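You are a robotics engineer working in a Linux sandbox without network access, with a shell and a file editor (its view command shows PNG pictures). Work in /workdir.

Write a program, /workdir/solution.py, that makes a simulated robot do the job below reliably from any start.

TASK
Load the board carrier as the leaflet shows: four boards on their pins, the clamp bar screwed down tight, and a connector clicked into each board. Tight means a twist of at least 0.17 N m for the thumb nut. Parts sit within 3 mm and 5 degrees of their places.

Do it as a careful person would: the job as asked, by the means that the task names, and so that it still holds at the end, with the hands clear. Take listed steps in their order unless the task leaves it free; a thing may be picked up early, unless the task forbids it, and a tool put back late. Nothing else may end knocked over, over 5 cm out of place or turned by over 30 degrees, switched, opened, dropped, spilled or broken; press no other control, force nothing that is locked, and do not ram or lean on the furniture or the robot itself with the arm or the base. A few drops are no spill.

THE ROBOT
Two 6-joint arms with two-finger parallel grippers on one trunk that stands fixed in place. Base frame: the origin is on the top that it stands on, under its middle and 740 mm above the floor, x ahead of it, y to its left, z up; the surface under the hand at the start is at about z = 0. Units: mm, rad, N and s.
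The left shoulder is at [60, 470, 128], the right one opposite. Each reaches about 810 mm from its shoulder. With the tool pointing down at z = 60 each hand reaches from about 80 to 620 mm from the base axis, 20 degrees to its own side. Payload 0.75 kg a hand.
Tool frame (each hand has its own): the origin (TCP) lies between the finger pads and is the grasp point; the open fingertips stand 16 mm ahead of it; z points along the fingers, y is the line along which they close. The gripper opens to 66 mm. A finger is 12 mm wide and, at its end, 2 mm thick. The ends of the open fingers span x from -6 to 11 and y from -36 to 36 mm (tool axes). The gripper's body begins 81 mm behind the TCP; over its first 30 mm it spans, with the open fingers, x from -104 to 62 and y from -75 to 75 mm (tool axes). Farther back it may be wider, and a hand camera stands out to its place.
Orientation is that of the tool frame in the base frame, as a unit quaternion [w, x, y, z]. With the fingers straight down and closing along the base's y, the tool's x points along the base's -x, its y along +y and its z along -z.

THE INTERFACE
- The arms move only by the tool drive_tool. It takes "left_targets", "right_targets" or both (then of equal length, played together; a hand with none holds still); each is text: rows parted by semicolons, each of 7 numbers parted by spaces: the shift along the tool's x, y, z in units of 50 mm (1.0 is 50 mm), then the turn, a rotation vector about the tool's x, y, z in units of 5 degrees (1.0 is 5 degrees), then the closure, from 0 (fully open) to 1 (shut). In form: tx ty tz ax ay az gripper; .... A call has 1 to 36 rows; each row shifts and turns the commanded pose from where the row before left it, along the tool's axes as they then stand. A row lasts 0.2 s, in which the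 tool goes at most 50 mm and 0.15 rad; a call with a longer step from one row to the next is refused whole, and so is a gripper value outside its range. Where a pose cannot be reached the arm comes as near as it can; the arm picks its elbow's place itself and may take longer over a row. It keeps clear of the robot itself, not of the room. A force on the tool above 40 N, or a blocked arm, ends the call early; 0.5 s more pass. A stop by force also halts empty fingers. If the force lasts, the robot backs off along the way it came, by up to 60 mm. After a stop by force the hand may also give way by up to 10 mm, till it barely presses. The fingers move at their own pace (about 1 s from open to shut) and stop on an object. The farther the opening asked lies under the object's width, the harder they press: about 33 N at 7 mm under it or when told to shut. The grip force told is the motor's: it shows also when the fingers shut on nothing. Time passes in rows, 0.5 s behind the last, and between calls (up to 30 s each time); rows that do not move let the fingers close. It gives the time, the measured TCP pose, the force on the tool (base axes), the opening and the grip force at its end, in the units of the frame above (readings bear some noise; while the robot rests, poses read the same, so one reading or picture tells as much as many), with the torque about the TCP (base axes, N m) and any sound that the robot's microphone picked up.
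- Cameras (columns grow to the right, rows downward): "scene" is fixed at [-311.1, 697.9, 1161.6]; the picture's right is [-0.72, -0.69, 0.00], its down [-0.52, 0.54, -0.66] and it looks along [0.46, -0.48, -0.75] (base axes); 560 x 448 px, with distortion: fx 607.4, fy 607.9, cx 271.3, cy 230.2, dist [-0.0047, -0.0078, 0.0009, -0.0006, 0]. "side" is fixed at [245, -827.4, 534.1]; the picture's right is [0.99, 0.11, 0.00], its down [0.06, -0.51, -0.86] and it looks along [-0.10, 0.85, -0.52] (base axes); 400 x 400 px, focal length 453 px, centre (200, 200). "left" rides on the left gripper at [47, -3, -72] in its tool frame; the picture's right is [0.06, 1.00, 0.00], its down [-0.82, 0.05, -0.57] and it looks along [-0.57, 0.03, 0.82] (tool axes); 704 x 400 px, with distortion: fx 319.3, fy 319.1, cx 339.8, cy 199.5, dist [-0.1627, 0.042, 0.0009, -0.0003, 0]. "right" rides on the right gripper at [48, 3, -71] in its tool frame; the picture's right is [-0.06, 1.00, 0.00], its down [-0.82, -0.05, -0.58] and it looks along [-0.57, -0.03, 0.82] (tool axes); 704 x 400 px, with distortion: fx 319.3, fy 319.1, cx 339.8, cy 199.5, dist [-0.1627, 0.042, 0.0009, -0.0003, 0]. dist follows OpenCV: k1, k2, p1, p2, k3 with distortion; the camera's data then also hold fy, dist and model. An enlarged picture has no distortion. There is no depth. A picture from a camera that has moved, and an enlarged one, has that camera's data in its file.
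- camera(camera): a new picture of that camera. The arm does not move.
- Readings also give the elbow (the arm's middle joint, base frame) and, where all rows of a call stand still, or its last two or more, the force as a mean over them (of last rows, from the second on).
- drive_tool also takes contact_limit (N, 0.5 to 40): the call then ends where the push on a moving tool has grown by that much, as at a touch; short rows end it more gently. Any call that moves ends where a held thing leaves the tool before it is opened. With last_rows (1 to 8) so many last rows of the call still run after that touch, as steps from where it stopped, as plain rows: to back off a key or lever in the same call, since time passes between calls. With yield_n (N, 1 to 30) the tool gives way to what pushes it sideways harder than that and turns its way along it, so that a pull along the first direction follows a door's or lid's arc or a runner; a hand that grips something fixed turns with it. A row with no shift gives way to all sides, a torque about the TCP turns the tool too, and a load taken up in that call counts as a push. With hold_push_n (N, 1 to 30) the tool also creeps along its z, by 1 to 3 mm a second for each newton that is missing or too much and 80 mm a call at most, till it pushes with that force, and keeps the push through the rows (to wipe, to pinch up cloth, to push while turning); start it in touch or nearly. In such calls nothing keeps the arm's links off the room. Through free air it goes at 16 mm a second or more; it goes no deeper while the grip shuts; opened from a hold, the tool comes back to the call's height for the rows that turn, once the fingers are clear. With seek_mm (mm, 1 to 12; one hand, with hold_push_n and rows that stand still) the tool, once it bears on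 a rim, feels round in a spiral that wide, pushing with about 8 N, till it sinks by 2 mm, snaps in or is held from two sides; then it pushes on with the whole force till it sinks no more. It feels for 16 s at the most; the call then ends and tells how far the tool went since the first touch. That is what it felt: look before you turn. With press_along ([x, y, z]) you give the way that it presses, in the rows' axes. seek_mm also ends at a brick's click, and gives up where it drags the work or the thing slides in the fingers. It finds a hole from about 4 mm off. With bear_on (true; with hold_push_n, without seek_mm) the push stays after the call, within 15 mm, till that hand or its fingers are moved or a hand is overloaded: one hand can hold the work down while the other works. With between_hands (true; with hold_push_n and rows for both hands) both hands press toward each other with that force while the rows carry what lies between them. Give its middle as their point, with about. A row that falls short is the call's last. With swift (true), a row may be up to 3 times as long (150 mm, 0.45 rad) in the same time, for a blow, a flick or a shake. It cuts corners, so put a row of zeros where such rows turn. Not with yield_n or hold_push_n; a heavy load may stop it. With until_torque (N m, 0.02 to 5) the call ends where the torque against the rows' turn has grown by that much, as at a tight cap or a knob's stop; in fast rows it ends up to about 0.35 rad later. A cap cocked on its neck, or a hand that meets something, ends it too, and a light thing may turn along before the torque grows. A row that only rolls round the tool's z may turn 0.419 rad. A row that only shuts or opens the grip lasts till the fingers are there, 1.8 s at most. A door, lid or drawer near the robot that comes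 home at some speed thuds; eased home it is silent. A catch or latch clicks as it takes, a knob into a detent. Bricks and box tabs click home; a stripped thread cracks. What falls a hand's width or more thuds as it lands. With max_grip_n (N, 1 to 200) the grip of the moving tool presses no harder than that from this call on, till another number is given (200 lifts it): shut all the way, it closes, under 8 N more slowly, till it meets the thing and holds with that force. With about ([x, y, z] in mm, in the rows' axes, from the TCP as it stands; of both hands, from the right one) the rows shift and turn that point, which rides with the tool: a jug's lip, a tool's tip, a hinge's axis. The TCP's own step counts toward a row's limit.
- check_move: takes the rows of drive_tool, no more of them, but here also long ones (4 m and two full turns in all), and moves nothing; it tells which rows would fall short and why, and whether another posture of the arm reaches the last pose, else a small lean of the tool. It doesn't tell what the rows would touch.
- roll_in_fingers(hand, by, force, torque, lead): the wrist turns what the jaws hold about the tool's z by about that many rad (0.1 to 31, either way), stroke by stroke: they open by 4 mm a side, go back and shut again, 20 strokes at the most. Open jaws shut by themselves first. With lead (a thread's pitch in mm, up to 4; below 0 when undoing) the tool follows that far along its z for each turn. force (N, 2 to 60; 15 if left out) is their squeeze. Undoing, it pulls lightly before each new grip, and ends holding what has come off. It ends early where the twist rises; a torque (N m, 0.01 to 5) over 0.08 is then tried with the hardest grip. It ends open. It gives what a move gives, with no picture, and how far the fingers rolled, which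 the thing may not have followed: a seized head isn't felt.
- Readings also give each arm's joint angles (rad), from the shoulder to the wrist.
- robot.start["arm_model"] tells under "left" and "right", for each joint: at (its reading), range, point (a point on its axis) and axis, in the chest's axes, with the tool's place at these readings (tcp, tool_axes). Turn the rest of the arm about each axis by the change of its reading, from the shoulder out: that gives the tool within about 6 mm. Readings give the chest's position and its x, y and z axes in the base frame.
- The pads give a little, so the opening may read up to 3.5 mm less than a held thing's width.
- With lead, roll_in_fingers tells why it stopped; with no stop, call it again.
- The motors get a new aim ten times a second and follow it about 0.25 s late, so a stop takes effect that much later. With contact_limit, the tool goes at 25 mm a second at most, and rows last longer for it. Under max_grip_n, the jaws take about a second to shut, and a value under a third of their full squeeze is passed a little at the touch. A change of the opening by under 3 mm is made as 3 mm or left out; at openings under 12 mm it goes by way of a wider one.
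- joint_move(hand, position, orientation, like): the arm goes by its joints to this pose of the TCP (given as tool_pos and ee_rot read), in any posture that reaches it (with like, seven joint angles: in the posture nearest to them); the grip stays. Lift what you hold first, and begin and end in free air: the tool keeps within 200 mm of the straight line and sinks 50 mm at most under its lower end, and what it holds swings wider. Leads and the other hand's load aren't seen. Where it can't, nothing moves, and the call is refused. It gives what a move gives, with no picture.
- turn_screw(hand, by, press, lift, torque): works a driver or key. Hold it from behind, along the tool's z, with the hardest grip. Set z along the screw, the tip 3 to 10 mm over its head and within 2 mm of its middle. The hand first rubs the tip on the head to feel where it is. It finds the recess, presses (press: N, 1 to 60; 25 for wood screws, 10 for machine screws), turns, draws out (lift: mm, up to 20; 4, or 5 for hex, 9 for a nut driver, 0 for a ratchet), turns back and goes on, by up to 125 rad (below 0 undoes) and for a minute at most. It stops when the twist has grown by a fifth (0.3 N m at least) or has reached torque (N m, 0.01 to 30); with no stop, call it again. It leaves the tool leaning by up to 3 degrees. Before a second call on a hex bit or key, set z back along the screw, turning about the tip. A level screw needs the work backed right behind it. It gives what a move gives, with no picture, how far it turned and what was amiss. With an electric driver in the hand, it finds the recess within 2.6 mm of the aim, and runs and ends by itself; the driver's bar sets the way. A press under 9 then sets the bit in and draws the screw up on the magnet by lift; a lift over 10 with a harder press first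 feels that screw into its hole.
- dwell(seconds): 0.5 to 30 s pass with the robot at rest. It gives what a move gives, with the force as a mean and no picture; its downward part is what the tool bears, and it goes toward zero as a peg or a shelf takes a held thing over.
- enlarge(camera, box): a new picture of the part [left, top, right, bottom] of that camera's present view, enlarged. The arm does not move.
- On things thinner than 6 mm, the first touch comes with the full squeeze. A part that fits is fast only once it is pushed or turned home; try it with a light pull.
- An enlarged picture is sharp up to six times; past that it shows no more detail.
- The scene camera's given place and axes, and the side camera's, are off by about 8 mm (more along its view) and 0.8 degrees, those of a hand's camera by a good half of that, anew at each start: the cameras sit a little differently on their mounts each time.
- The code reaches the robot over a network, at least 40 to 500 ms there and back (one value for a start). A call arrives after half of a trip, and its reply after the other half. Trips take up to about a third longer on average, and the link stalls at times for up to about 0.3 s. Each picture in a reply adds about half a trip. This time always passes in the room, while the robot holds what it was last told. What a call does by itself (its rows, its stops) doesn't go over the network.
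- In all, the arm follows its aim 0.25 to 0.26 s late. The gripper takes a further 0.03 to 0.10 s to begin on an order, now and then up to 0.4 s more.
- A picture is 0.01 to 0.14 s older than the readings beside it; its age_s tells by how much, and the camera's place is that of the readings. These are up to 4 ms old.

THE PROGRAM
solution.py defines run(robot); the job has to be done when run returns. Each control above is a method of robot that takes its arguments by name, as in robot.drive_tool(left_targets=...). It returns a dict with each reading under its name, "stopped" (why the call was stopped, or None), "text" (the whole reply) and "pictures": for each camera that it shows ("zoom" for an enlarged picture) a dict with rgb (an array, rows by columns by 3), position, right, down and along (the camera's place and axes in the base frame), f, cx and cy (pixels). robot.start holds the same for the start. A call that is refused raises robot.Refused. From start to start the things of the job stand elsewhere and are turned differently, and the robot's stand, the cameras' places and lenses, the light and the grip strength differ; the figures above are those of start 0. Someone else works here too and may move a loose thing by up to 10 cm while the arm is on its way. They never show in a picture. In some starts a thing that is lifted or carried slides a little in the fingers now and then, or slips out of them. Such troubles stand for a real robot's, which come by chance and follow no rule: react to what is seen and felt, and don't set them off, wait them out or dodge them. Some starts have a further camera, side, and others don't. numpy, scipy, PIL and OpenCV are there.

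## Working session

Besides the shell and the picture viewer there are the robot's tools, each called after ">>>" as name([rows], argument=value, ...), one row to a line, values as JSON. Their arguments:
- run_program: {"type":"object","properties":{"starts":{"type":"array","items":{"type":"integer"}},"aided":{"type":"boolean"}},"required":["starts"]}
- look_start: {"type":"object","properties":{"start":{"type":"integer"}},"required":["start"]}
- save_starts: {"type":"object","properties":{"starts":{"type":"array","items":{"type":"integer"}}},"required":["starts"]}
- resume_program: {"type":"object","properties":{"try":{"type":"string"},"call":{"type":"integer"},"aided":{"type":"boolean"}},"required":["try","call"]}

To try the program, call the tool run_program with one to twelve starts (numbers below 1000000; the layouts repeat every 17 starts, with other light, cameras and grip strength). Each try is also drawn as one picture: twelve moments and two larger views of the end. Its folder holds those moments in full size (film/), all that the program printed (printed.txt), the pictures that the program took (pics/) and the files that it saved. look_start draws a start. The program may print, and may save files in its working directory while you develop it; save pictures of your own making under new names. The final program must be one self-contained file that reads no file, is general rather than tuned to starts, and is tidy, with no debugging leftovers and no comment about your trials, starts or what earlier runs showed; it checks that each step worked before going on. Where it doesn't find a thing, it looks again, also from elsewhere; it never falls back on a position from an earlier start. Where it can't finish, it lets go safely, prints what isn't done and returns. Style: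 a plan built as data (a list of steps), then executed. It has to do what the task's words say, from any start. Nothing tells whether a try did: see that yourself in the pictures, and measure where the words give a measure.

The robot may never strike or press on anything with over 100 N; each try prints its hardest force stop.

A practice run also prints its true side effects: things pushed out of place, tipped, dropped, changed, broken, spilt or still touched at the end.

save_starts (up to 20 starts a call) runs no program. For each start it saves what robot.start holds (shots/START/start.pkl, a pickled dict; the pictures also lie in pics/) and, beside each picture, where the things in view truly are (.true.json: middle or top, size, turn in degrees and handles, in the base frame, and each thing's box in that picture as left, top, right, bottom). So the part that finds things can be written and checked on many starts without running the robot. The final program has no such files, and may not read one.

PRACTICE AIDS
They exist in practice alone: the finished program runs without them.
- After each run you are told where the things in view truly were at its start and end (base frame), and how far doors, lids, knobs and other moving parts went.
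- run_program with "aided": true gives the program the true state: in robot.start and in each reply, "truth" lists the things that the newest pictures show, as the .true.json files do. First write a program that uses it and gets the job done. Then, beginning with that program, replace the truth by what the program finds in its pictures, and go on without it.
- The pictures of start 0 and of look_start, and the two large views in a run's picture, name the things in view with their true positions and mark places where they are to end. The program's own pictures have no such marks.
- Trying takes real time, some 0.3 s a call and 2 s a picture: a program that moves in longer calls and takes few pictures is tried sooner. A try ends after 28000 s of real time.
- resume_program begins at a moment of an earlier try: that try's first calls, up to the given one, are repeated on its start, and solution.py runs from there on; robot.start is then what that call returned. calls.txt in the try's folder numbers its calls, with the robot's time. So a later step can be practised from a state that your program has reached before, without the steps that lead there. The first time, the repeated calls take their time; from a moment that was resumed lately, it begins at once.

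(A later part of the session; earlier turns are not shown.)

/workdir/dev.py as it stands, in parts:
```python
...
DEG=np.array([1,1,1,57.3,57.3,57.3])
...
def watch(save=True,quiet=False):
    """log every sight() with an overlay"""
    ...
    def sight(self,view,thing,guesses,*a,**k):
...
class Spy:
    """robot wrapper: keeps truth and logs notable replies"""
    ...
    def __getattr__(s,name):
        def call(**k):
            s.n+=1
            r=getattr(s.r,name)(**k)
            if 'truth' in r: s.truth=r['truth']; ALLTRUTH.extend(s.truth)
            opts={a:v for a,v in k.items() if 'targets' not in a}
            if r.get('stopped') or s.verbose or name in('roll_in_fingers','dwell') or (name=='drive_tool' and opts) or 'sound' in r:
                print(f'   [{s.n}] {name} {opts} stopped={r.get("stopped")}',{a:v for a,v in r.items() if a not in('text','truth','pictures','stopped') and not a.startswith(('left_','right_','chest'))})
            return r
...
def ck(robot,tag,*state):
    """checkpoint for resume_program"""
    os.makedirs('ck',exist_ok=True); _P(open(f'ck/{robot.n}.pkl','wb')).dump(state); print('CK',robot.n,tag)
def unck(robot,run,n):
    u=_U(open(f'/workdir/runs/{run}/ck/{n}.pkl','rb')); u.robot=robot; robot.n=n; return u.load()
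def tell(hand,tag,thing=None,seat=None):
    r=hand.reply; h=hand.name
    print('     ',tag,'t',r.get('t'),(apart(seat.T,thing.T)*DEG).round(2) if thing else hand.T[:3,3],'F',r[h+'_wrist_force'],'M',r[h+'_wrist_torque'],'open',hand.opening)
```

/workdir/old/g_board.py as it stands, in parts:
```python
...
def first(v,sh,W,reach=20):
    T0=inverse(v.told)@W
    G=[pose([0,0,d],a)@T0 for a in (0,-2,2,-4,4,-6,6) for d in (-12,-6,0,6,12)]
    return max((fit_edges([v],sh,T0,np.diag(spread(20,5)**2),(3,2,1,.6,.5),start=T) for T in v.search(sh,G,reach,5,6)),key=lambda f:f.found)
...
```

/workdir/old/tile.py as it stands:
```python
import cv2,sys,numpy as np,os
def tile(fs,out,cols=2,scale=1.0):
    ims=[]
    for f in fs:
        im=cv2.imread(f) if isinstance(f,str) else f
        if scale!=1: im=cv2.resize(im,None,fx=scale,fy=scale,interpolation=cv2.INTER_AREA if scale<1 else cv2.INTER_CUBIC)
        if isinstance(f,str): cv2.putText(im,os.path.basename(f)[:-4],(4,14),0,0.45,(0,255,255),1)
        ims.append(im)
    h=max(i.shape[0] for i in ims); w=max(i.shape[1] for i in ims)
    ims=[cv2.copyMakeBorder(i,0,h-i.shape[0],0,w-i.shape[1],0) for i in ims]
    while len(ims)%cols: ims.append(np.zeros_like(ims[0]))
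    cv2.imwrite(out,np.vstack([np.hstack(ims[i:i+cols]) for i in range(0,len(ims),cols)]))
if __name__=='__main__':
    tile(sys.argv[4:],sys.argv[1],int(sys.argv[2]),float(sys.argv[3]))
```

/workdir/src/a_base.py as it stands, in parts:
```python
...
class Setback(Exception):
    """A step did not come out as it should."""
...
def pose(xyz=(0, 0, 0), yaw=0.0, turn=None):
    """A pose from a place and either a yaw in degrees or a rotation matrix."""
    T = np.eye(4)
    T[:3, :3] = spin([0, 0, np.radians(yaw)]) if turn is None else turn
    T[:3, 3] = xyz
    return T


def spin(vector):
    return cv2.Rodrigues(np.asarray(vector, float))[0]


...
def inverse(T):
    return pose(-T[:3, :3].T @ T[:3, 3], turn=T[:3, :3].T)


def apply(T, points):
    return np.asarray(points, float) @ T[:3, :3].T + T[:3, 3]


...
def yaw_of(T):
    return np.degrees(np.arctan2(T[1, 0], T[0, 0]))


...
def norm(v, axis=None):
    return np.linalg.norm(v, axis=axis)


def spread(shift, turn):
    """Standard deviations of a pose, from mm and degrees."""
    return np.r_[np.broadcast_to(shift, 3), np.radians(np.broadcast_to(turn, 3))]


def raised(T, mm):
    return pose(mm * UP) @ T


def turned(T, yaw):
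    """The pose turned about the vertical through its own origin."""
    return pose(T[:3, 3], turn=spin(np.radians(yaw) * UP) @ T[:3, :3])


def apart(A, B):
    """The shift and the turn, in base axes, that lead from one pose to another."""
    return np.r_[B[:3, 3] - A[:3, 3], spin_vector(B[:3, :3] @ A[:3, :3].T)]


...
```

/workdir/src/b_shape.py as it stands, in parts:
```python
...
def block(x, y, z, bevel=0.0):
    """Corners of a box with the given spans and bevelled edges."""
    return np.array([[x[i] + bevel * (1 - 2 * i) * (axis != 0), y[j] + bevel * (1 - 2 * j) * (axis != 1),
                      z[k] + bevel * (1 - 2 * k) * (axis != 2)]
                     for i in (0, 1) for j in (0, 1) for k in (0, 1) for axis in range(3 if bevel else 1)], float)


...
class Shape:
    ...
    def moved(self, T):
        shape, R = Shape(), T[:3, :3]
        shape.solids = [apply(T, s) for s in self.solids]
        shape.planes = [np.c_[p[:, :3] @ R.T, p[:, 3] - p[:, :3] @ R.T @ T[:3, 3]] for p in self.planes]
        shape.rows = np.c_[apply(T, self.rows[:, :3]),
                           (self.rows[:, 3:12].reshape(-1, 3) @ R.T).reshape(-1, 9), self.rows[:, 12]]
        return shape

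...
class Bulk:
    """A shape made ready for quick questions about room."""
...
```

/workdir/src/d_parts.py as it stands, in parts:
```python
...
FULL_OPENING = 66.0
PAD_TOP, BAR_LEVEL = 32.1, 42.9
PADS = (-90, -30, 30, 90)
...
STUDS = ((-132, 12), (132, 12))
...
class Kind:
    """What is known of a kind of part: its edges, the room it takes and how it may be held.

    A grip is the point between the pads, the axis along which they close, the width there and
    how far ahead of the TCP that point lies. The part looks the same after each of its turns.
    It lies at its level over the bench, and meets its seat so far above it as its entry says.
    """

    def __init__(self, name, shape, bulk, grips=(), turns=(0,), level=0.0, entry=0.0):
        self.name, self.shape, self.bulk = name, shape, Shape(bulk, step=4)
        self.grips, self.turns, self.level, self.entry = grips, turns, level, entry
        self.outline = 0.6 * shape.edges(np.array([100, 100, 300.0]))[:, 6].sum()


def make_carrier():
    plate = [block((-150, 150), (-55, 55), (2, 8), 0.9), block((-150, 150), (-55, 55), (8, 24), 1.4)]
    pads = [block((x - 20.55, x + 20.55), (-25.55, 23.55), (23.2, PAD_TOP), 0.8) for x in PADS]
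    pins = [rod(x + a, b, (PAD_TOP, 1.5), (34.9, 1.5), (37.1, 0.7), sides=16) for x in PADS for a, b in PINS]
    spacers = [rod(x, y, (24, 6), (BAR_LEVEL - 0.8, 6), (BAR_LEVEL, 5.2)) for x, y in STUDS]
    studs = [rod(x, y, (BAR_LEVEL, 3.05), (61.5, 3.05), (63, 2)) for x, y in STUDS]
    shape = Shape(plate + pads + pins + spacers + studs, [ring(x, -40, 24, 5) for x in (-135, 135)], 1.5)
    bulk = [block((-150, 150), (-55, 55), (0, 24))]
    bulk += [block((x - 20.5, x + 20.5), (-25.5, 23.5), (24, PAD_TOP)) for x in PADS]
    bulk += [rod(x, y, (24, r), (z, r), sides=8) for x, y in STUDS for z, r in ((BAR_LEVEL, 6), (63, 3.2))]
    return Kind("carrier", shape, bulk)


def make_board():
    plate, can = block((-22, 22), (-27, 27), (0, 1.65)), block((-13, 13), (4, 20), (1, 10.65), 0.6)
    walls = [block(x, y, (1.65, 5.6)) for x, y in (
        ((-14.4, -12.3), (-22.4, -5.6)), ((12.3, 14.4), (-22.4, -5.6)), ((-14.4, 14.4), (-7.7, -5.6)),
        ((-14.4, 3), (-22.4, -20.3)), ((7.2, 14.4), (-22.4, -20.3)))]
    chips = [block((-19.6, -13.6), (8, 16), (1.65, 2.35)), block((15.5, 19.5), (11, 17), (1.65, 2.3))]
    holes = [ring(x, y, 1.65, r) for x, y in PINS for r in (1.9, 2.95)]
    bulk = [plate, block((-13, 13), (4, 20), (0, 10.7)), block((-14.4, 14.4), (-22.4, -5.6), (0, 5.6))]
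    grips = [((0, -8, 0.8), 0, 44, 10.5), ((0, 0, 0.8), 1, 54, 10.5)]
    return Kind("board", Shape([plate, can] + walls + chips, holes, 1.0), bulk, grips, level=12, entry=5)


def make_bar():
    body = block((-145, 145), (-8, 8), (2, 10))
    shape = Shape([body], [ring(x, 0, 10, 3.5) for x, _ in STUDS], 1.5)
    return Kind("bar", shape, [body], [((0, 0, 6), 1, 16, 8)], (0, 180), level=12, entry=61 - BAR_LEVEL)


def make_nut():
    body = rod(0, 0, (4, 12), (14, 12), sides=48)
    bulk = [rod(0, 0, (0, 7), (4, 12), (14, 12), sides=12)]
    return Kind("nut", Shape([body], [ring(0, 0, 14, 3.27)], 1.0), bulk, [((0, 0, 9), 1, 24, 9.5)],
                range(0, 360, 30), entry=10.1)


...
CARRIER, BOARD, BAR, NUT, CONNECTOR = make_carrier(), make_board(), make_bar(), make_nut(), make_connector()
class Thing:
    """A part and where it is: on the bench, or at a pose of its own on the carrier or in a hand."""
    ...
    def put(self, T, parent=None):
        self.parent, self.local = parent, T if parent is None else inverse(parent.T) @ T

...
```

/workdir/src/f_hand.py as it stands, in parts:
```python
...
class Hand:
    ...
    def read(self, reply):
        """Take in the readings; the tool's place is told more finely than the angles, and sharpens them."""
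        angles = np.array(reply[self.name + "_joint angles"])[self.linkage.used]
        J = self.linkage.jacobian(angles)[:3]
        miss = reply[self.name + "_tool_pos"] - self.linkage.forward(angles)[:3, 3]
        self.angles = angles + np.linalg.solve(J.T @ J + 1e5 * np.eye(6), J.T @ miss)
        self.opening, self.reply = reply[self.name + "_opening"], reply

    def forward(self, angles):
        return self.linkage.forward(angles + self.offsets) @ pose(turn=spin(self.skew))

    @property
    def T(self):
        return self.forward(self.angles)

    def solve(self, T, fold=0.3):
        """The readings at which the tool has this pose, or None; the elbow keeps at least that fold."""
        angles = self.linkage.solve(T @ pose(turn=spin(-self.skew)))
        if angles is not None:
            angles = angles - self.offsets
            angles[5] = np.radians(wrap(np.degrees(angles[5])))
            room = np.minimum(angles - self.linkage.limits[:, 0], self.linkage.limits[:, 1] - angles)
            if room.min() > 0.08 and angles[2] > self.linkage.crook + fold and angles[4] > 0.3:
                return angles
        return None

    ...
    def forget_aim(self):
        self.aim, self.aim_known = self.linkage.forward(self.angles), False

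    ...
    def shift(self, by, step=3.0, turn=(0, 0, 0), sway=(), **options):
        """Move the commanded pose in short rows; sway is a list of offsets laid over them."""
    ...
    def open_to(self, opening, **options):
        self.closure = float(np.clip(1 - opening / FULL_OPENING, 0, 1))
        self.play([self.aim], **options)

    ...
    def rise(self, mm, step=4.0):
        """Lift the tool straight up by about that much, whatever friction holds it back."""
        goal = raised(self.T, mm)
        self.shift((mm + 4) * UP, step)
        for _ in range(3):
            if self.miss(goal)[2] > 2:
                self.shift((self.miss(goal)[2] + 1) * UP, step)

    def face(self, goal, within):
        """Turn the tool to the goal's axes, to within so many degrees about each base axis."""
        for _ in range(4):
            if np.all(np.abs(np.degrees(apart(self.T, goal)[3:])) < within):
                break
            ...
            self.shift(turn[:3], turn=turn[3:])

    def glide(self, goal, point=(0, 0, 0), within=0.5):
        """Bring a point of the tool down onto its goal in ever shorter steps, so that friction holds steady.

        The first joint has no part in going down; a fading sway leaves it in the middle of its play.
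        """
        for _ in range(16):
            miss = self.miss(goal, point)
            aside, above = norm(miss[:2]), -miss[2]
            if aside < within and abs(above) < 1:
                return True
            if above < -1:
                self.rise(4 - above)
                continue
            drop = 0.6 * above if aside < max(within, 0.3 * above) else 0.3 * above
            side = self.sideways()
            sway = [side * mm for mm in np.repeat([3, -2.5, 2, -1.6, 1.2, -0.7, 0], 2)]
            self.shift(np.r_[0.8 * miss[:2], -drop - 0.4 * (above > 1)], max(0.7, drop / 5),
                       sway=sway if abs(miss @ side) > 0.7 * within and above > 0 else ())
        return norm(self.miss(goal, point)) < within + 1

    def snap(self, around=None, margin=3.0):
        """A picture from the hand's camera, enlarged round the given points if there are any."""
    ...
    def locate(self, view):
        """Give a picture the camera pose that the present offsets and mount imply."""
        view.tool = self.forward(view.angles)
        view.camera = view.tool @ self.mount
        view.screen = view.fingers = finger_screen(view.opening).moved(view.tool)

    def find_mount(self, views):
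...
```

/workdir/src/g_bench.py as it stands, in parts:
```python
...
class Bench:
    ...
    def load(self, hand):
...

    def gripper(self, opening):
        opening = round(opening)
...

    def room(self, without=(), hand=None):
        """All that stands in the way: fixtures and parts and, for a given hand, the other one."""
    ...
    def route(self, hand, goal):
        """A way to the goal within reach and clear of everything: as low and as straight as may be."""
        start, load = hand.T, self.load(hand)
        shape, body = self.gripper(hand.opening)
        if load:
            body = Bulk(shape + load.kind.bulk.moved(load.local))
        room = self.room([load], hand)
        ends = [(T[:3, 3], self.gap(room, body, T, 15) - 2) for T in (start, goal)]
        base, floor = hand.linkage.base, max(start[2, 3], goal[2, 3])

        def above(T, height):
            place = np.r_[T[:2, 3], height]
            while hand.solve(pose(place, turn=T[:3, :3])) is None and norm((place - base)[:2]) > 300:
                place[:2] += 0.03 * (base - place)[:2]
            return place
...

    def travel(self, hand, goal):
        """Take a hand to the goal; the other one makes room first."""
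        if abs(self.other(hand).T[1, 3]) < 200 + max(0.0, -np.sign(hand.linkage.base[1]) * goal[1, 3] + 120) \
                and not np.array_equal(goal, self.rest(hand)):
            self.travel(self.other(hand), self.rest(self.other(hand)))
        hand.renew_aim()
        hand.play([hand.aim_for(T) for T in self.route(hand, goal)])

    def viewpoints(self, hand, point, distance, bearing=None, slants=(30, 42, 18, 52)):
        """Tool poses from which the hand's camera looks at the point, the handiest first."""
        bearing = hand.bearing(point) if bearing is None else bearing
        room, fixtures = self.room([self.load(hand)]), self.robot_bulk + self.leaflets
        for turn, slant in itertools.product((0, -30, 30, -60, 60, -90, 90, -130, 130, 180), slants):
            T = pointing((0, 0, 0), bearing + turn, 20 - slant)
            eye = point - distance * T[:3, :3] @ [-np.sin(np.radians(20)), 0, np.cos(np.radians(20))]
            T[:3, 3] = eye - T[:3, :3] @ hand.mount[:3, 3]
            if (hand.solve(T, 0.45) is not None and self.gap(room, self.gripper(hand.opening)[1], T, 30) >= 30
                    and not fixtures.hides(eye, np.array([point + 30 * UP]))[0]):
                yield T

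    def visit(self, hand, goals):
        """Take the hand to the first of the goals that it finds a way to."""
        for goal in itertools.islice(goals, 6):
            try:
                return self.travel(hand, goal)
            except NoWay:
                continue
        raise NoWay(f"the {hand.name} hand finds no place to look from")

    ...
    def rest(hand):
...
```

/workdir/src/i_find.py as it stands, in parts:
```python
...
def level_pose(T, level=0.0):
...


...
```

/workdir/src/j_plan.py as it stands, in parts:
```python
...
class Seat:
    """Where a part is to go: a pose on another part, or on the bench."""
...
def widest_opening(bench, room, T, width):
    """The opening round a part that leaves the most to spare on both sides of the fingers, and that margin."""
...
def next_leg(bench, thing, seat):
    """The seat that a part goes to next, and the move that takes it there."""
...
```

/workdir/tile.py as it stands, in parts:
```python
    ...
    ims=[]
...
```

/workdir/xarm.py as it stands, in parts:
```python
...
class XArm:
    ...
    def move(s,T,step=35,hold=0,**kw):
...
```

```bash
cd /workdir
python - <<'E'
s=open('src/f_hand.py').read()
s=s.replace('''    def solve(self, T, fold=0.3):''','''    @property
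    def push(self):
        """The force with which the tool bears down, friction and all."""
        return self.reply[self.name + "_wrist_force"][2]

    def solve(self, T, fold=0.3):''')
s=s.replace('''    def glide(self, goal, point=(0, 0, 0), within=0.5):''','''    def glide(self, goal, point=(0, 0, 0), within=0.5, over=1.0):''')
s=s.replace('''            if aside < within and abs(above) < 1:
''','''            if aside < within and -1 < above < over:
''')
open('src/f_hand.py','w').write(s)
s=open('src/g_bench.py').read()
s=s.replace('''            body = Bulk(shape + load.kind.bulk.moved(load.local))
''','''            sagged = inverse(start) @ raised(load.T, -load.kind.sag)
            body = Bulk(shape + load.kind.bulk.moved(load.local) + load.kind.bulk.moved(sagged))
''')
s=s.replace('''        view.screen = view.fingers
''','''        view.screen = view.fingers + self.gripper(self.other(view.hand).opening)[0].moved(self.other(view.hand).T)
''')
open('src/g_bench.py','w').write(s)
s=open('src/d_parts.py').read()
s=s.replace('''    It lies at its level over the bench, and meets its seat so far above it as its entry says.
''','''    It lies at its level over the bench, and meets its seat so far above it as its entry says.
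    Its sag is how much lower than meant it may hang while it is carried.
''')
s=s.replace("level=0.0, entry=0.0):","level=0.0, entry=0.0, sag=4.0):")
s=s.replace("self.grips, self.turns, self.level, self.entry = grips, turns, level, entry","self.grips, self.turns, self.level, self.entry, self.sag = grips, turns, level, entry, sag")
s=s.replace("PAD_TOP, BAR_LEVEL = 32.1, 42.9","PAD_TOP, SPACER_TOP, BAR_LEVEL, STUD_TOP = 32.1, 42.9, 42.5, 63.0")
s=s.replace("(24, 6), (BAR_LEVEL - 0.8, 6), (BAR_LEVEL, 5.2))","(24, 6), (SPACER_TOP - 0.8, 6), (SPACER_TOP, 5.2))")
s=s.replace("(BAR_LEVEL, 3.05), (61.5, 3.05), (63, 2))","(SPACER_TOP, 3.05), (61.5, 3.05), (STUD_TOP, 2))")
s=s.replace("((BAR_LEVEL, 6), (63, 3.2))","((SPACER_TOP, 6), (STUD_TOP, 3.2))")
s=s.replace("level=12, entry=61 - BAR_LEVEL)","level=12,\n                entry=STUD_TOP - 2 - BAR_LEVEL, sag=22)")
s=s.replace("entry=10.1)","entry=STUD_TOP - 10 - BAR_LEVEL)")
open('src/d_parts.py','w').write(s)
E
cat > src/k_skills.py <<'E'


# ---------------------------------------------------------------- picking up and putting down

class Lost(Setback):
    """A part is not where it was thought to be."""


def seen(fit, thing):
    if fit.found < 0.35 or fit.length < 0.3 * min(thing.kind.outline, 500):
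        raise Lost(f"the {thing.kind.name} is not seen where it should be")
    return fit.T


def see_resting(bench, view, thing, reach):
    """Bring the pose of a part that lies flat up to date from a picture."""
    yaws = (0,) if reach < 4 or thing.kind in (NUT, BAR, CARRIER) else (0, -4, 4)
    flat = level_pose(thing.T, 0 if thing.kind is CARRIER else thing.T[2, 3])
    guesses = [raised(turned(flat, yaw), mm) for yaw in yaws for mm in (0, -2, 2)]
    fit = bench.sight(view, thing, guesses, spread((reach, reach, 2.5), (0.4, 0.4, 3)), reach, 0.6 if reach >= 4 else 0.3)
    thing.put(seen(fit, thing), thing.parent)


def see_held(bench, view, thing, loosely):
    """Find how a part sits in the fingers; it may have slid, or swung about the line between the pads."""
    T = view.tool @ thing.local
    swings = ((0, -2, 2, -4, 4) if thing.kind is BAR else (0, -5, 5, -10, 10)) if loosely else (0,)
    pivot = view.tool @ pose((0, 0, 10))
    guesses = [pivot @ pose(turn=spin([0, np.radians(swing), 0])) @ inverse(pivot) @ T for swing in swings]
    doubt = spread((2, 0.7, 2), (1.5, 4, 2)) * (1 if loosely else 0.5)
    across = thing.local[:3, :3].T ** 2
    doubt = np.sqrt(np.r_[across @ doubt[:3] ** 2, across @ doubt[3:] ** 2])
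    fit = bench.sight(view, thing, guesses, doubt, 5 if loosely else 2, 0.4 if loosely else 0.3, None)
    thing.local = inverse(view.tool) @ seen(fit, thing)


def check_grip(hand, thing, width):
    if not width - 4.5 < hand.opening < width + 2:
        raise Lost(f"the {thing.kind.name} is not in the {hand.name} hand")


def pick(bench, thing, move):
    hand, hold = move.hand, move.hold

    def goal():
        return thing.T @ pose(yaw=move.pick_turn) @ hold.local

    opening, margin = widest_opening(bench, bench.room([thing]), goal(), hold.width)
    hand.open_to(max(opening, 40))
    bench.travel(hand, raised(goal(), 45))
    see_resting(bench, hand.snap(thing.corners, 14), thing, 12)
    hand.open_to(opening)
    hand.face(goal(), 1)
    hand.glide(raised(goal(), 20), within=2, over=3)
    see_resting(bench, hand.snap(thing.corners, 4), thing, 3)
    if not hand.glide(goal(), within=np.clip(0.4 * margin, 0.7, 1.2)):
        raise Setback(f"the {hand.name} hand did not get round the {thing.kind.name}")
    hand.open_to(0)
    check_grip(hand, thing, hold.width)
    thing.put(thing.T @ pose(yaw=move.pick_turn), hand)
    hand.rise(35)
    check_grip(hand, thing, hold.width)


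def seat_surroundings(thing, seat):
    if thing.kind is BAR:
        return np.vstack([thing.corners, seat.parent.corners])
    wide = {BOARD: 50, NUT: 40, CONNECTOR: 24}[thing.kind]
    return np.vstack([thing.corners, apply(seat.T, block((-wide, wide), (-wide, wide), (-3, 0)))])


def look_at_seat(bench, thing, seat, move, loosely):
    """Measure a held part and its seat in one picture."""
    check_grip(move.hand, thing, move.hold.width)
    view = move.hand.snap(seat_surroundings(thing, seat), 4)
    see_held(bench, view, thing, loosely)
    if seat.parent:
        see_resting(bench, view, seat.parent, 12 if loosely else 3)


def post_lookout(bench, hand):
    """Bring the free hand to where its camera looks across its own end of the carrier; gives that end."""
    T = bench.carrier.T
    end = min((apply(T, (x, y, STUD_TOP)) for x, y in STUDS), key=lambda end: norm(end - hand.linkage.base))
    bench.visit(hand, bench.viewpoints(hand, end, 230, hand.across(pose(end, yaw_of(T))), (42, 30, 52)), True)
    return end


def look_across_bar(bench, bar, lookout, end):
    """The hand's own camera looks along the bar and judges that way badly; the other one sets it right."""
    carrier = bench.carrier
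    view = lookout.snap(end + block((-70, 70), (-70, 70), (-60, 10)))
    own, on_carrier = carrier.T, inverse(carrier.T) @ bar.T
    held, bar.parent, bar.local = bar.parent, carrier, on_carrier
    try:
        see_resting(bench, view, carrier, 8)
        fit = bench.sight(view, bar, [bar.T], spread((5, 1, 1), (1, 0.7, 0.3)), 7, 0.4)
        bar.put(seen(fit, bar), carrier)
    finally:
        carrier.put(own)
        bar.put(bar.T, held)


def height_over(thing, seat):
    return thing.T[2, 3] - seat.T[2, 3]


def lower(hand, thing, seat):
    """Let a part down in short steps, keeping it over its seat, till it bears on something."""
    free, pushed = max(hand.push, 1.5), 0.0
    while pushed < 16 and (pushed < 2 or hand.push < free + 4) and height_over(thing, seat) > -2.5:
        height = height_over(thing, seat)
        step = 2.5 if height > thing.kind.entry - 2 else np.clip(0.7 * height + 1, 2, 7)
        hand.shift(np.r_[apart(thing.T, seat.T)[:2] * (0.7 if pushed < 1 else 0), -step], 1.3)
        sunk = height - height_over(thing, seat)
        pushed = pushed + step - sunk if sunk < 0.4 * step else 0.0
        tell(hand, f'lower {step:.1f}', thing, seat)  # DEV


def let_go(bench, thing, seat, move):
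    hand = move.hand
    opening, _ = widest_opening(bench, bench.room([thing]), hand.T, move.hold.width)
    hand.open_to(opening)
    thing.put(seat.T, seat.parent)
    hand.rise(38)
E
python - <<'E'
s=open('/workdir/src/g_bench.py').read()
s=s.replace('''    def travel(self, hand, goal):
        """Take a hand to the goal; the other one makes room first."""
        if abs(self.other(hand).T[1, 3]) < 200 + max(0.0, -np.sign(hand.linkage.base[1]) * goal[1, 3] + 120) \\
                and not np.array_equal(goal, self.rest(hand)):
            self.travel(self.other(hand), self.rest(self.other(hand)))
''','''    def travel(self, hand, goal, beside=False):
        """Take a hand to the goal; the other one makes room first, unless the two are to work side by side."""
        other, side = self.other(hand), np.sign(hand.linkage.base[1])
        if not beside and -side * other.T[1, 3] < 200 + max(0.0, 120 - side * goal[1, 3]):
            self.travel(other, self.rest(other), True)
''')
s=s.replace('''    def visit(self, hand, goals):''','''    def visit(self, hand, goals, beside=False):''').replace("return self.travel(hand, goal)\n","return self.travel(hand, goal, beside)\n")
s=s.replace("room, fixtures = self.room([self.load(hand)]), self.robot_bulk + self.leaflets","room, fixtures = self.room([self.load(hand)], hand if beside else None), self.robot_bulk + self.leaflets")
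s=s.replace("slants=(30, 42, 18, 52)):","slants=(30, 42, 18, 52), beside=False):")
open('/workdir/src/g_bench.py','w').write(s)
s=open('/workdir/src/k_skills.py').read()
s=s.replace("(42, 30, 52)), True)","(42, 30, 52), True), True)")
open('/workdir/src/k_skills.py','w').write(s)
d=open('/workdir/dev.py').read()
d=d.replace("opts={a:v for a,v in k.items() if 'targets' not in a}","opts={a:v for a,v in k.items() if 'targets' not in a and a!='press_along'}")
d=d.replace("not a.startswith(('left_','right_','chest'))","not a.startswith(('left_','right_','chest')) and 'joints allow' not in a")
open('/workdir/dev.py','w').write(d)
E
cat > solution.py <<'E'
import sys; sys.path.insert(0,'/workdir')
from dev import *
import dev
def run(robot):
    sys.stdout=open('log.txt','w',buffering=1); t=time.time(); robot=Spy(robot)
    b,=unck(robot,'018_start22',462); watch()
    of=lambda k:[x for x in b.things if x.kind is k and x.parent is None]
    for x,y in STUDS[::-1]:
        seat=Seat(b.carrier,pose((x,y,BAR_LEVEL+10)),True)
        th=min(of(NUT),key=lambda x:norm(apart(x.T,seat.T)[:2]))
        for _ in range(3):
            st,m=next_leg(b,th,seat); hand=m.hand; print('==',m.hand.name,m.hold.width,m.hold.lean,robot.n,st.T[:3,3])
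            pick(b,th,m); target=Seat(st.parent,st.local@pose(yaw=m.seat_turn))
            goal=lambda h: raised(target.T,NUT.entry+h)@inverse(th.local)
            b.travel(hand,goal(25)); look_at_seat(b,th,target,m,True)
            hand.face(goal(0),1); hand.glide(goal(8),th.local[:3,3],1.2,3); look_at_seat(b,th,target,m,False); ck(robot,'over',b,th,st,m,target)
            hand.glide(goal(2),th.local[:3,3],0.6,2.5); tell(hand,'lined',th,target)
            lower(hand,th,target); look_at_seat(b,th,target,m,False); tell(hand,'looked',th,target); ck(robot,'down',b,th,st,m,target)
            if st is seat: break
            let_go(b,th,target,m)
        for k in range(4):
            r=robot.roll_in_fingers(hand=hand.name,by=31,lead=1,torque=0.25); hand.read(r); hand.forget_aim(); hand.closure=1-hand.opening/66; print(r['text']); tell(hand,'rolled',th,target)
            hand.snap(seat_surroundings(th,target),4); print([t for t in robot.truth if 'nut' in t['name'] or 'bar' in t['name']])
            if r['stopped']: break
        let_go(b,th,target,m); hand.snap(seat_surroundings(th,target),4); ck(robot,'put',b)
        break
    print(time.time()-t)
E
```

```text
(no output)
```

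>>> resume_program(try="018_start22", call=462, aided=true)

```text
start 22: the program ran to its end; ended at 1195 s after 99 calls; force stops 0; side effects: none; picture: runs/019_start22/film.png
truly, at the start (base frame, mm): board carrier middle [180.0, 32.0, 31.0], turned 107.0 degrees; sensor board middle [328.0, 344.0, 17.0], turned -94.0 degrees; sensor board middle [321.0, 270.0, 17.0], turned -99.0 degrees; sensor board middle [412.0, 336.0, 17.0], turned -97.0 degrees; sensor board middle [405.0, 262.0, 17.0], turned -93.0 degrees; clamp bar middle [435.0, 60.0, 17.0], turned -89.0 degrees; sensor connector middle [215.0, -240.0, 19.0], turned -57.0 degrees; sensor connector middle [368.0, -171.0, 19.0], turned 73.0 degrees; sensor connector middle [331.0, 90.0, 19.0], turned -177.0 degrees; sensor connector middle [323.0, -196.0, 19.0], turned 116.0 degrees; thumb nut middle [303.0, -297.0, 7.0], turned -32.0 degrees; thumb nut middle [473.0, -343.0, 7.0], turned 115.0 degrees; bar rest middle [435.0, 60.0, 6.0], turned -89.0 degrees; board rest middle [367.0, 303.0, 6.0], turned -96.0 degrees; carrier leaflet middle [595.0, 25.0, 133.0], turned -96.0 degrees; red scrap tray middle [315.0, 510.0, 15.0], turned -90.0 degrees
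truly, at the end (base frame, mm): board carrier middle [180.0, 32.0, 31.0], turned 107.0 degrees; sensor board middle [171.0, 60.0, 37.0], turned 107.0 degrees; sensor board middle [206.0, -55.0, 37.0], turned 107.0 degrees; sensor board middle [153.0, 118.0, 37.0], turned 107.0 degrees; sensor board middle [189.0, 3.0, 37.0], turned 107.0 degrees; clamp bar middle [169.0, 28.0, 47.0], turned 107.0 degrees; sensor connector middle [215.0, -240.0, 19.0], turned -57.0 degrees; sensor connector middle [368.0, -171.0, 19.0], turned 73.0 degrees; sensor connector middle [331.0, 90.0, 19.0], turned -177.0 degrees; sensor connector middle [323.0, -196.0, 19.0], turned 116.0 degrees; thumb nut middle [130.0, 155.0, 63.0], turned 59.0 degrees; thumb nut middle [473.0, -343.0, 7.0], turned 115.0 degrees; board rest middle [367.0, 303.0, 6.0], turned -96.0 degrees; bar rest middle [435.0, 60.0, 6.0], turned -89.0 degrees; red scrap tray middle [315.0, 510.0, 15.0], turned -90.0 degrees
```

```bash
cd /workdir; cut -c1-420 runs/019_start22/log.txt; tail -12 runs/019_start22/calls.txt; ls runs/019_start22/pics | tail -14
```

```text
== right 24 0 462 [310.   0.   0.]
  0 see_resti r nut f=0.74 L=132 at [ 305.4 -294.9    1.3] yaw 0.9 tilt 0.1 d [ 0.1  0.3  1.3 -0.1 -0.   0. ] 0.1s
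  1 see_resti r nut f=0.74 L=131 at [ 305.3 -295.     1.1] yaw 0.7 tilt 0.1 d [-0.1 -0.2 -0.2 -0.  -0.  -0.2] 0.1s
  2 see_held r nut f=0.82 L=102 at [307.2   1.2  31.4] yaw 107.7 tilt 0.7 d [ 0.3  1.   0.1 -0.1  0.   0. ] 0.1s
  3 see_held r nut f=0.79 L=102 at [309.1   1.5  19.9] yaw 107.9 tilt 1.4 d [ 0.  -0.   0.1 -0.1 -0.1 -0. ] 0.0s
CK 495 over
      lined t 998.3 [-0.43 -0.77 12.38 -1.44  0.58 -0.07] F [-1.4, -3.7, -0.6] M [0.08, -0.04, -0.01] open 21.6
      lower 2.5 t 999.4 [-0.12 -0.15 12.4  -1.28  0.49 -0.07] F [-1.0, -1.3, 0.9] M [-0.1, 0.05, -0.03] open 21.6
      lower 2.5 t 1000.5 [ 0.1   0.13 11.84 -1.23  0.47 -0.07] F [-2.0, -3.8, 0.1] M [-0.1, 0.05, -0.02] open 21.6
      lower 2.5 t 1001.5 [ 0.57  0.89 10.63 -1.08  0.38 -0.07] F [-2.0, -2.7, 0.9] M [-0.03, 0.03, 0.0] open 21.6
      lower 2.5 t 1002.8 [ 0.71  1.01  8.39 -0.91  0.29 -0.08] F [0.8, 1.3, 0.6] M [-0.1, 0.04, -0.04] open 21.6
      lower 6.9 t 1004.6 [-0.03 -0.02  1.06 -0.89  0.29 -0.05] F [0.3, 2.1, 3.5] M [-0.11, 0.03, 0.01] open 21.6
      lower 2.0 t 1005.7 [-0.04  0.04  1.07 -0.88  0.29 -0.05] F [-1.9, -3.4, 3.8] M [0.0, 0.02, 0.01] open 21.6
      lower 2.0 t 1006.7 [ 0.09  0.13  1.05 -0.84  0.27 -0.05] F [-0.2, -0.2, 9.3] M [-0.11, 0.11, 0.03] open 21.6
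  4 see_held r nut f=0.83 L=102 at [309.3   2.    0.7] yaw 107.8 tilt 0.7 d [-0.  -0.   0.   0.1 -0.1 -0. ] 0.1s
      looked t 1006.7 [ 0.07  0.1   1.06 -0.79  0.17 -0.06] F [-0.2, -0.2, 9.3] M [-0.11, 0.11, 0.03] open 21.6
CK 521 down
== left 24 0 524 [129.94 156.21  53.74]
  5 see_resti l nut f=0.74 L=132 at [311.6   4.3   0.8] yaw 107.7 tilt 0.1 d [ 1.6  4.3  0.8  0.   0.1 -0.1] 0.1s
  6 see_resti l nut f=0.73 L=131 at [311.6   4.6   0.4] yaw 107.9 tilt 0.1 d [-0.   0.3 -0.4 -0.   0.1  0.2] 0.0s
  7 see_held l nut f=0.76 L=99 at [130.2 155.8  80.9] yaw -102.5 tilt 6.6 d [-1.2 -1.3 -1.5  5.  -1.  -0.2] 0.1s
  8 see_resti l carri f=0.65 L=858 at [180.5  35.2   0.3] yaw 107.8 tilt 0.5 d [-0.7  0.8  0.3 -0.2  0.4  0. ] 0.1s
  9 see_held l nut f=0.71 L=100 at [128.7 158.   72.7] yaw -102.0 tilt 1.2 d [-0.1 -0.2 -0.2 -0.3  0.3  0. ] 0.0s
 10 see_resti l carri f=0.64 L=768 at [180.5  35.5  -0. ] yaw 107.9 tilt 0.4 d [-0.1  0.3 -0.  -0.1  0.4  0. ] 0.2s
CK 547 over
      lined t 1074.7 [-0.35  0.45 13.19 -1.2   0.45 -0.18] F [0.3, -0.8, 1.6] M [0.1, 0.0, -0.03] open 21.6
      lower 2.5 t 1075.7 [-0.08 -0.36 11.63 -1.18  0.44 -0.16] F [0.3, 0.7, 1.2] M [0.17, -0.03, -0.01] open 21.6
      lower 2.5 t 1076.8 [-0.19  0.03  9.63 -1.07  0.46 -0.15] F [-0.2, 1.3, 1.7] M [0.16, 0.02, -0.03] open 21.6
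      lower 2.5 t 1077.8 [-0.14  0.32  8.44 -1.03  0.46 -0.13] F [-0.4, 5.8, 13.2] M [0.25, 0.01, -0.02] open 21.6
      lower 6.9 t 1079.7 [-0.71 -1.01  6.08 -1.85  0.49 -0.22] F [-1.3, 7.4, 20.0] M [0.31, 0.0, -0.03] open 21.6
 11 see_held l nut f=0.79 L=98 at [128.7 158.4  58.9] yaw -102.3 tilt 1.0 d [ 0.3  1.3  0.8  1.2 -0.1 -0. ] 0.0s
 12 see_resti l carri f=0.69 L=754 at [180.3  35.6  -0.3] yaw 107.9 tilt 0.3 d [-0.1  0.1 -0.3 -0.   0.2  0. ] 0.2s
      looked t 1079.7 [-0.21  0.2   7.13 -0.68  0.49 -0.24] F [-1.3, 7.4, 20.0] M [0.31, 0.0, -0.03] open 21.6
CK 556 down
   [557] roll_in_fingers {'hand': 'left', 'by': 31, 'lead': 1, 'torque': 0.25} stopped=the twist at the wrist rose to the torque asked for {'t': 1190.4, 'fingers rolled': 8.57, 'strokes': 6}
t: 1190.4
left_tool_pos: [124.0, 144.3, 68.1]
left_ee_rot: [0.017, 0.495, 0.864, -0.086]
left_wrist_force: [0.5, -0.9, 0.5]
left_mean force: [0.18, -1.01, 0.1]
left_wrist_torque: [0.05, 0.04, -0.04]
left_opening: 65.9
left_finger_force: 0.2
left_joint angles: [1.319, -0.026, 0.0, 2.178, 0.126, 0.848, 0.202]
left_elbow: [73.1, 420.1, 430.0]
right_tool_pos: [261.3, -427.8, 220.4]
right_ee_rot: [-0.015, -0.041, 0.999, -0.015]
right_wrist_force: [-0.4, -0.2, 0.3]
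right_mean force: [0.09, -0.1, -0.07]
right_wrist_torque: [0.02, 0.02, 0.01]
right_opening: 39.7
right_finger_force: 0.1
right_joint angles: [0.229, -0.485, 0.0, 2.061, -0.023, 1.602, 0.147]
right_elbow: [-25.2, -490.0, 420.9]
chest position: [0.0, 0.2, 128.0]
chest axes: [[1.0, 0.0, 0.0], [0.0, 1.0, 0.0], [0.0, 0.0, 1.0]]
fingers rolled: 8.57
strokes: 6
stopped: the twist at the wrist rose to the torque asked for
      rolled t 1190.4 [ 0.33 -3.93 -8.01  1.3   5.03 41.02] F [0.5, -0.9, 0.5] M [0.05, 0.04, -0.04] open 65.9
[{'name': 'clamp bar', 'centre': [169.0, 28.0, 47.0], 'size': [290.0, 16.0, 10.0], 'yaw': 107.0, 'tilt': 0, 'foot_top_z': [43.0, 52.0]}, {'name': 'thumb nut', 'centre': [130.0, 155.0, 63.0], 'size': [24.0, 24.0, 14.0], 'yaw': 59.0, 'tilt': 0, 'foot_top_z': [56.0, 70.0]}, {'name': 'thumb nut', 'centre': [473.0, -343.0, 7.0], 'size': [24.0, 24.0, 14.0], 'yaw': 115.0, 'tilt': 0, 'foot_top_z': [0.0, 14.0]}, {'name': 'bar
CK 561 put
243.92379689216614
550 1073.7 s drive_tool
551 1074.7 s drive_tool
552 1075.7 s drive_tool
553 1076.8 s drive_tool
554 1077.8 s drive_tool
555 1079.7 s drive_tool
556 1079.8 s enlarge
557 1190.4 s roll_in_fingers
558 1190.6 s enlarge
559 1191.9 s drive_tool
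560 1194.8 s drive_tool
561 1195.0 s enlarge
584_zoom.json
584_zoom.png
588_zoom.json
588_zoom.png
597_zoom.json
597_zoom.png
603_zoom.json
603_zoom.png
612_zoom.json
612_zoom.png
615_zoom.json
615_zoom.png
618_zoom.json
618_zoom.png
```

```bash
cd /workdir; python tile.py v/a.png 2 1.0 runs/019_start22/o/007.jpg runs/019_start22/o/011.jpg runs/019_start22/pics/615_zoom.png runs/019_start22/pics/618_zoom.png
```

```text
(no output)
```

View /workdir/v/a.png

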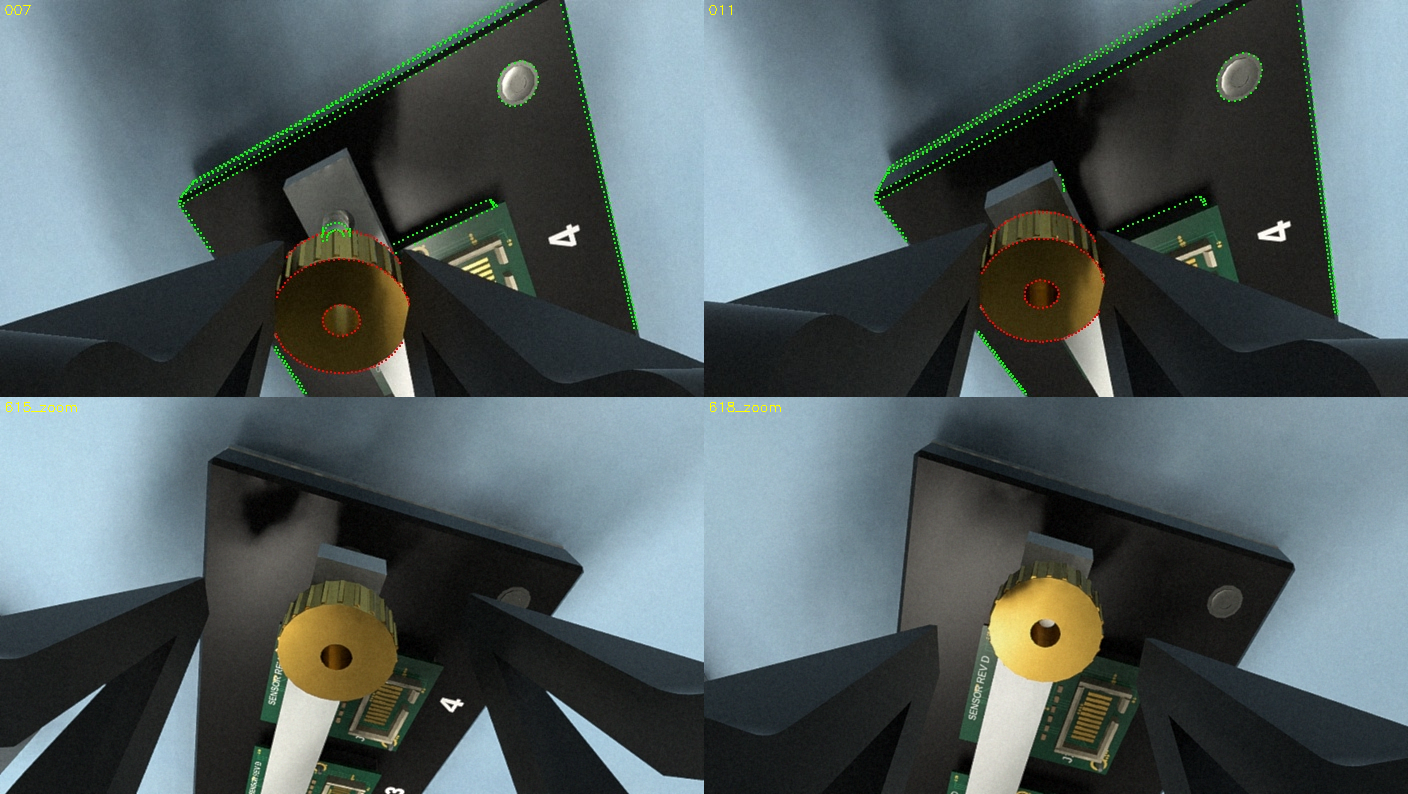

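```bash
cd /workdir; cat > solution.py <<'E'
import sys; sys.path.insert(0,'/workdir')
from dev import *
import dev
def run(robot):
    sys.stdout=open('log.txt','w',buffering=1); t=time.time(); robot=Spy(robot)
    b,th,st,m,target=unck(robot,'019_start22',547); watch(); hand=m.hand
    goal=lambda h: raised(target.T,NUT.entry+h)@inverse(th.local)
    hand.glide(goal(2),th.local[:3,3],0.6,2.5); tell(hand,'lined',th,target)
    for k in range(12):
        hand.shift(np.r_[apart(th.T,target.T)[:2]*0.5*(k<3),-1.5],1.3); tell(hand,'down',th,target); print('      lag',(apart(hand.linkage.forward(hand.angles),hand.aim)*DEG).round(1))
        if hand.push>6 and height_over(th,target)<9: break
    look_at_seat(b,th,target,m,False); print([t for t in robot.truth if 'nut' in t['name']][0])
    for k in range(8):
        if hand.push<2.5: break
        hand.shift(1.5*UP); tell(hand,'up',th,target); print('      lag',(apart(hand.linkage.forward(hand.angles),hand.aim)*DEG).round(1))
    for by in (3,6,12,12,31):
        r=robot.roll_in_fingers(hand=hand.name,by=by,lead=1,torque=0.25); hand.read(r); hand.forget_aim(); hand.closure=1-hand.opening/66; tell(hand,'rolled',th,target); print(hand.angles)
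        view=hand.snap(seat_surroundings(th,target),4); print([t for t in robot.truth if 'nut' in t['name']][0])
        n=Thing(NUT,raised(target.T,3)); b.things.remove(th); see_resting(b,view,n,4); b.things.append(th); print(apart(target.T,n.T)*DEG)
        if r['stopped']: break
    print(time.time()-t)
E
```

```text
(no output)
```

>>> resume_program(try="019_start22", call=547, aided=true)

```text
start 22: the program ran to its end; ended at 1350 s after 22 calls; force stops 0; side effects: carrier bar is still touched; carrier nut1 is still touched; picture: runs/020_start22/film.png
truly, at the start (base frame, mm): board carrier middle [180.0, 32.0, 31.0], turned 107.0 degrees; sensor board middle [328.0, 344.0, 17.0], turned -94.0 degrees; sensor board middle [321.0, 270.0, 17.0], turned -99.0 degrees; sensor board middle [412.0, 336.0, 17.0], turned -97.0 degrees; sensor board middle [405.0, 262.0, 17.0], turned -93.0 degrees; clamp bar middle [435.0, 60.0, 17.0], turned -89.0 degrees; sensor connector middle [215.0, -240.0, 19.0], turned -57.0 degrees; sensor connector middle [368.0, -171.0, 19.0], turned 73.0 degrees; sensor connector middle [331.0, 90.0, 19.0], turned -177.0 degrees; sensor connector middle [323.0, -196.0, 19.0], turned 116.0 degrees; thumb nut middle [303.0, -297.0, 7.0], turned -32.0 degrees; thumb nut middle [473.0, -343.0, 7.0], turned 115.0 degrees; bar rest middle [435.0, 60.0, 6.0], turned -89.0 degrees; board rest middle [367.0, 303.0, 6.0], turned -96.0 degrees; carrier leaflet middle [595.0, 25.0, 133.0], turned -96.0 degrees; red scrap tray middle [315.0, 510.0, 15.0], turned -90.0 degrees
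truly, at the end (base frame, mm): board carrier middle [180.0, 32.0, 31.0], turned 107.0 degrees; sensor board middle [171.0, 61.0, 37.0], turned 107.0 degrees; sensor board middle [206.0, -54.0, 37.0], turned 107.0 degrees; sensor board middle [154.0, 118.0, 37.0], turned 107.0 degrees; sensor board middle [189.0, 3.0, 37.0], turned 107.0 degrees; clamp bar middle [169.0, 28.0, 48.0], turned 107.0 degrees; sensor connector middle [215.0, -240.0, 19.0], turned -57.0 degrees; sensor connector middle [368.0, -171.0, 19.0], turned 73.0 degrees; sensor connector middle [331.0, 90.0, 19.0], turned -177.0 degrees; sensor connector middle [323.0, -196.0, 19.0], turned 116.0 degrees; thumb nut middle [130.0, 155.0, 62.0], turned 106.0 degrees; thumb nut middle [473.0, -343.0, 7.0], turned 115.0 degrees; board rest middle [367.0, 303.0, 6.0], turned -96.0 degrees; bar rest middle [435.0, 60.0, 6.0], turned -89.0 degrees; red scrap tray middle [315.0, 510.0, 15.0], turned -90.0 degrees
```

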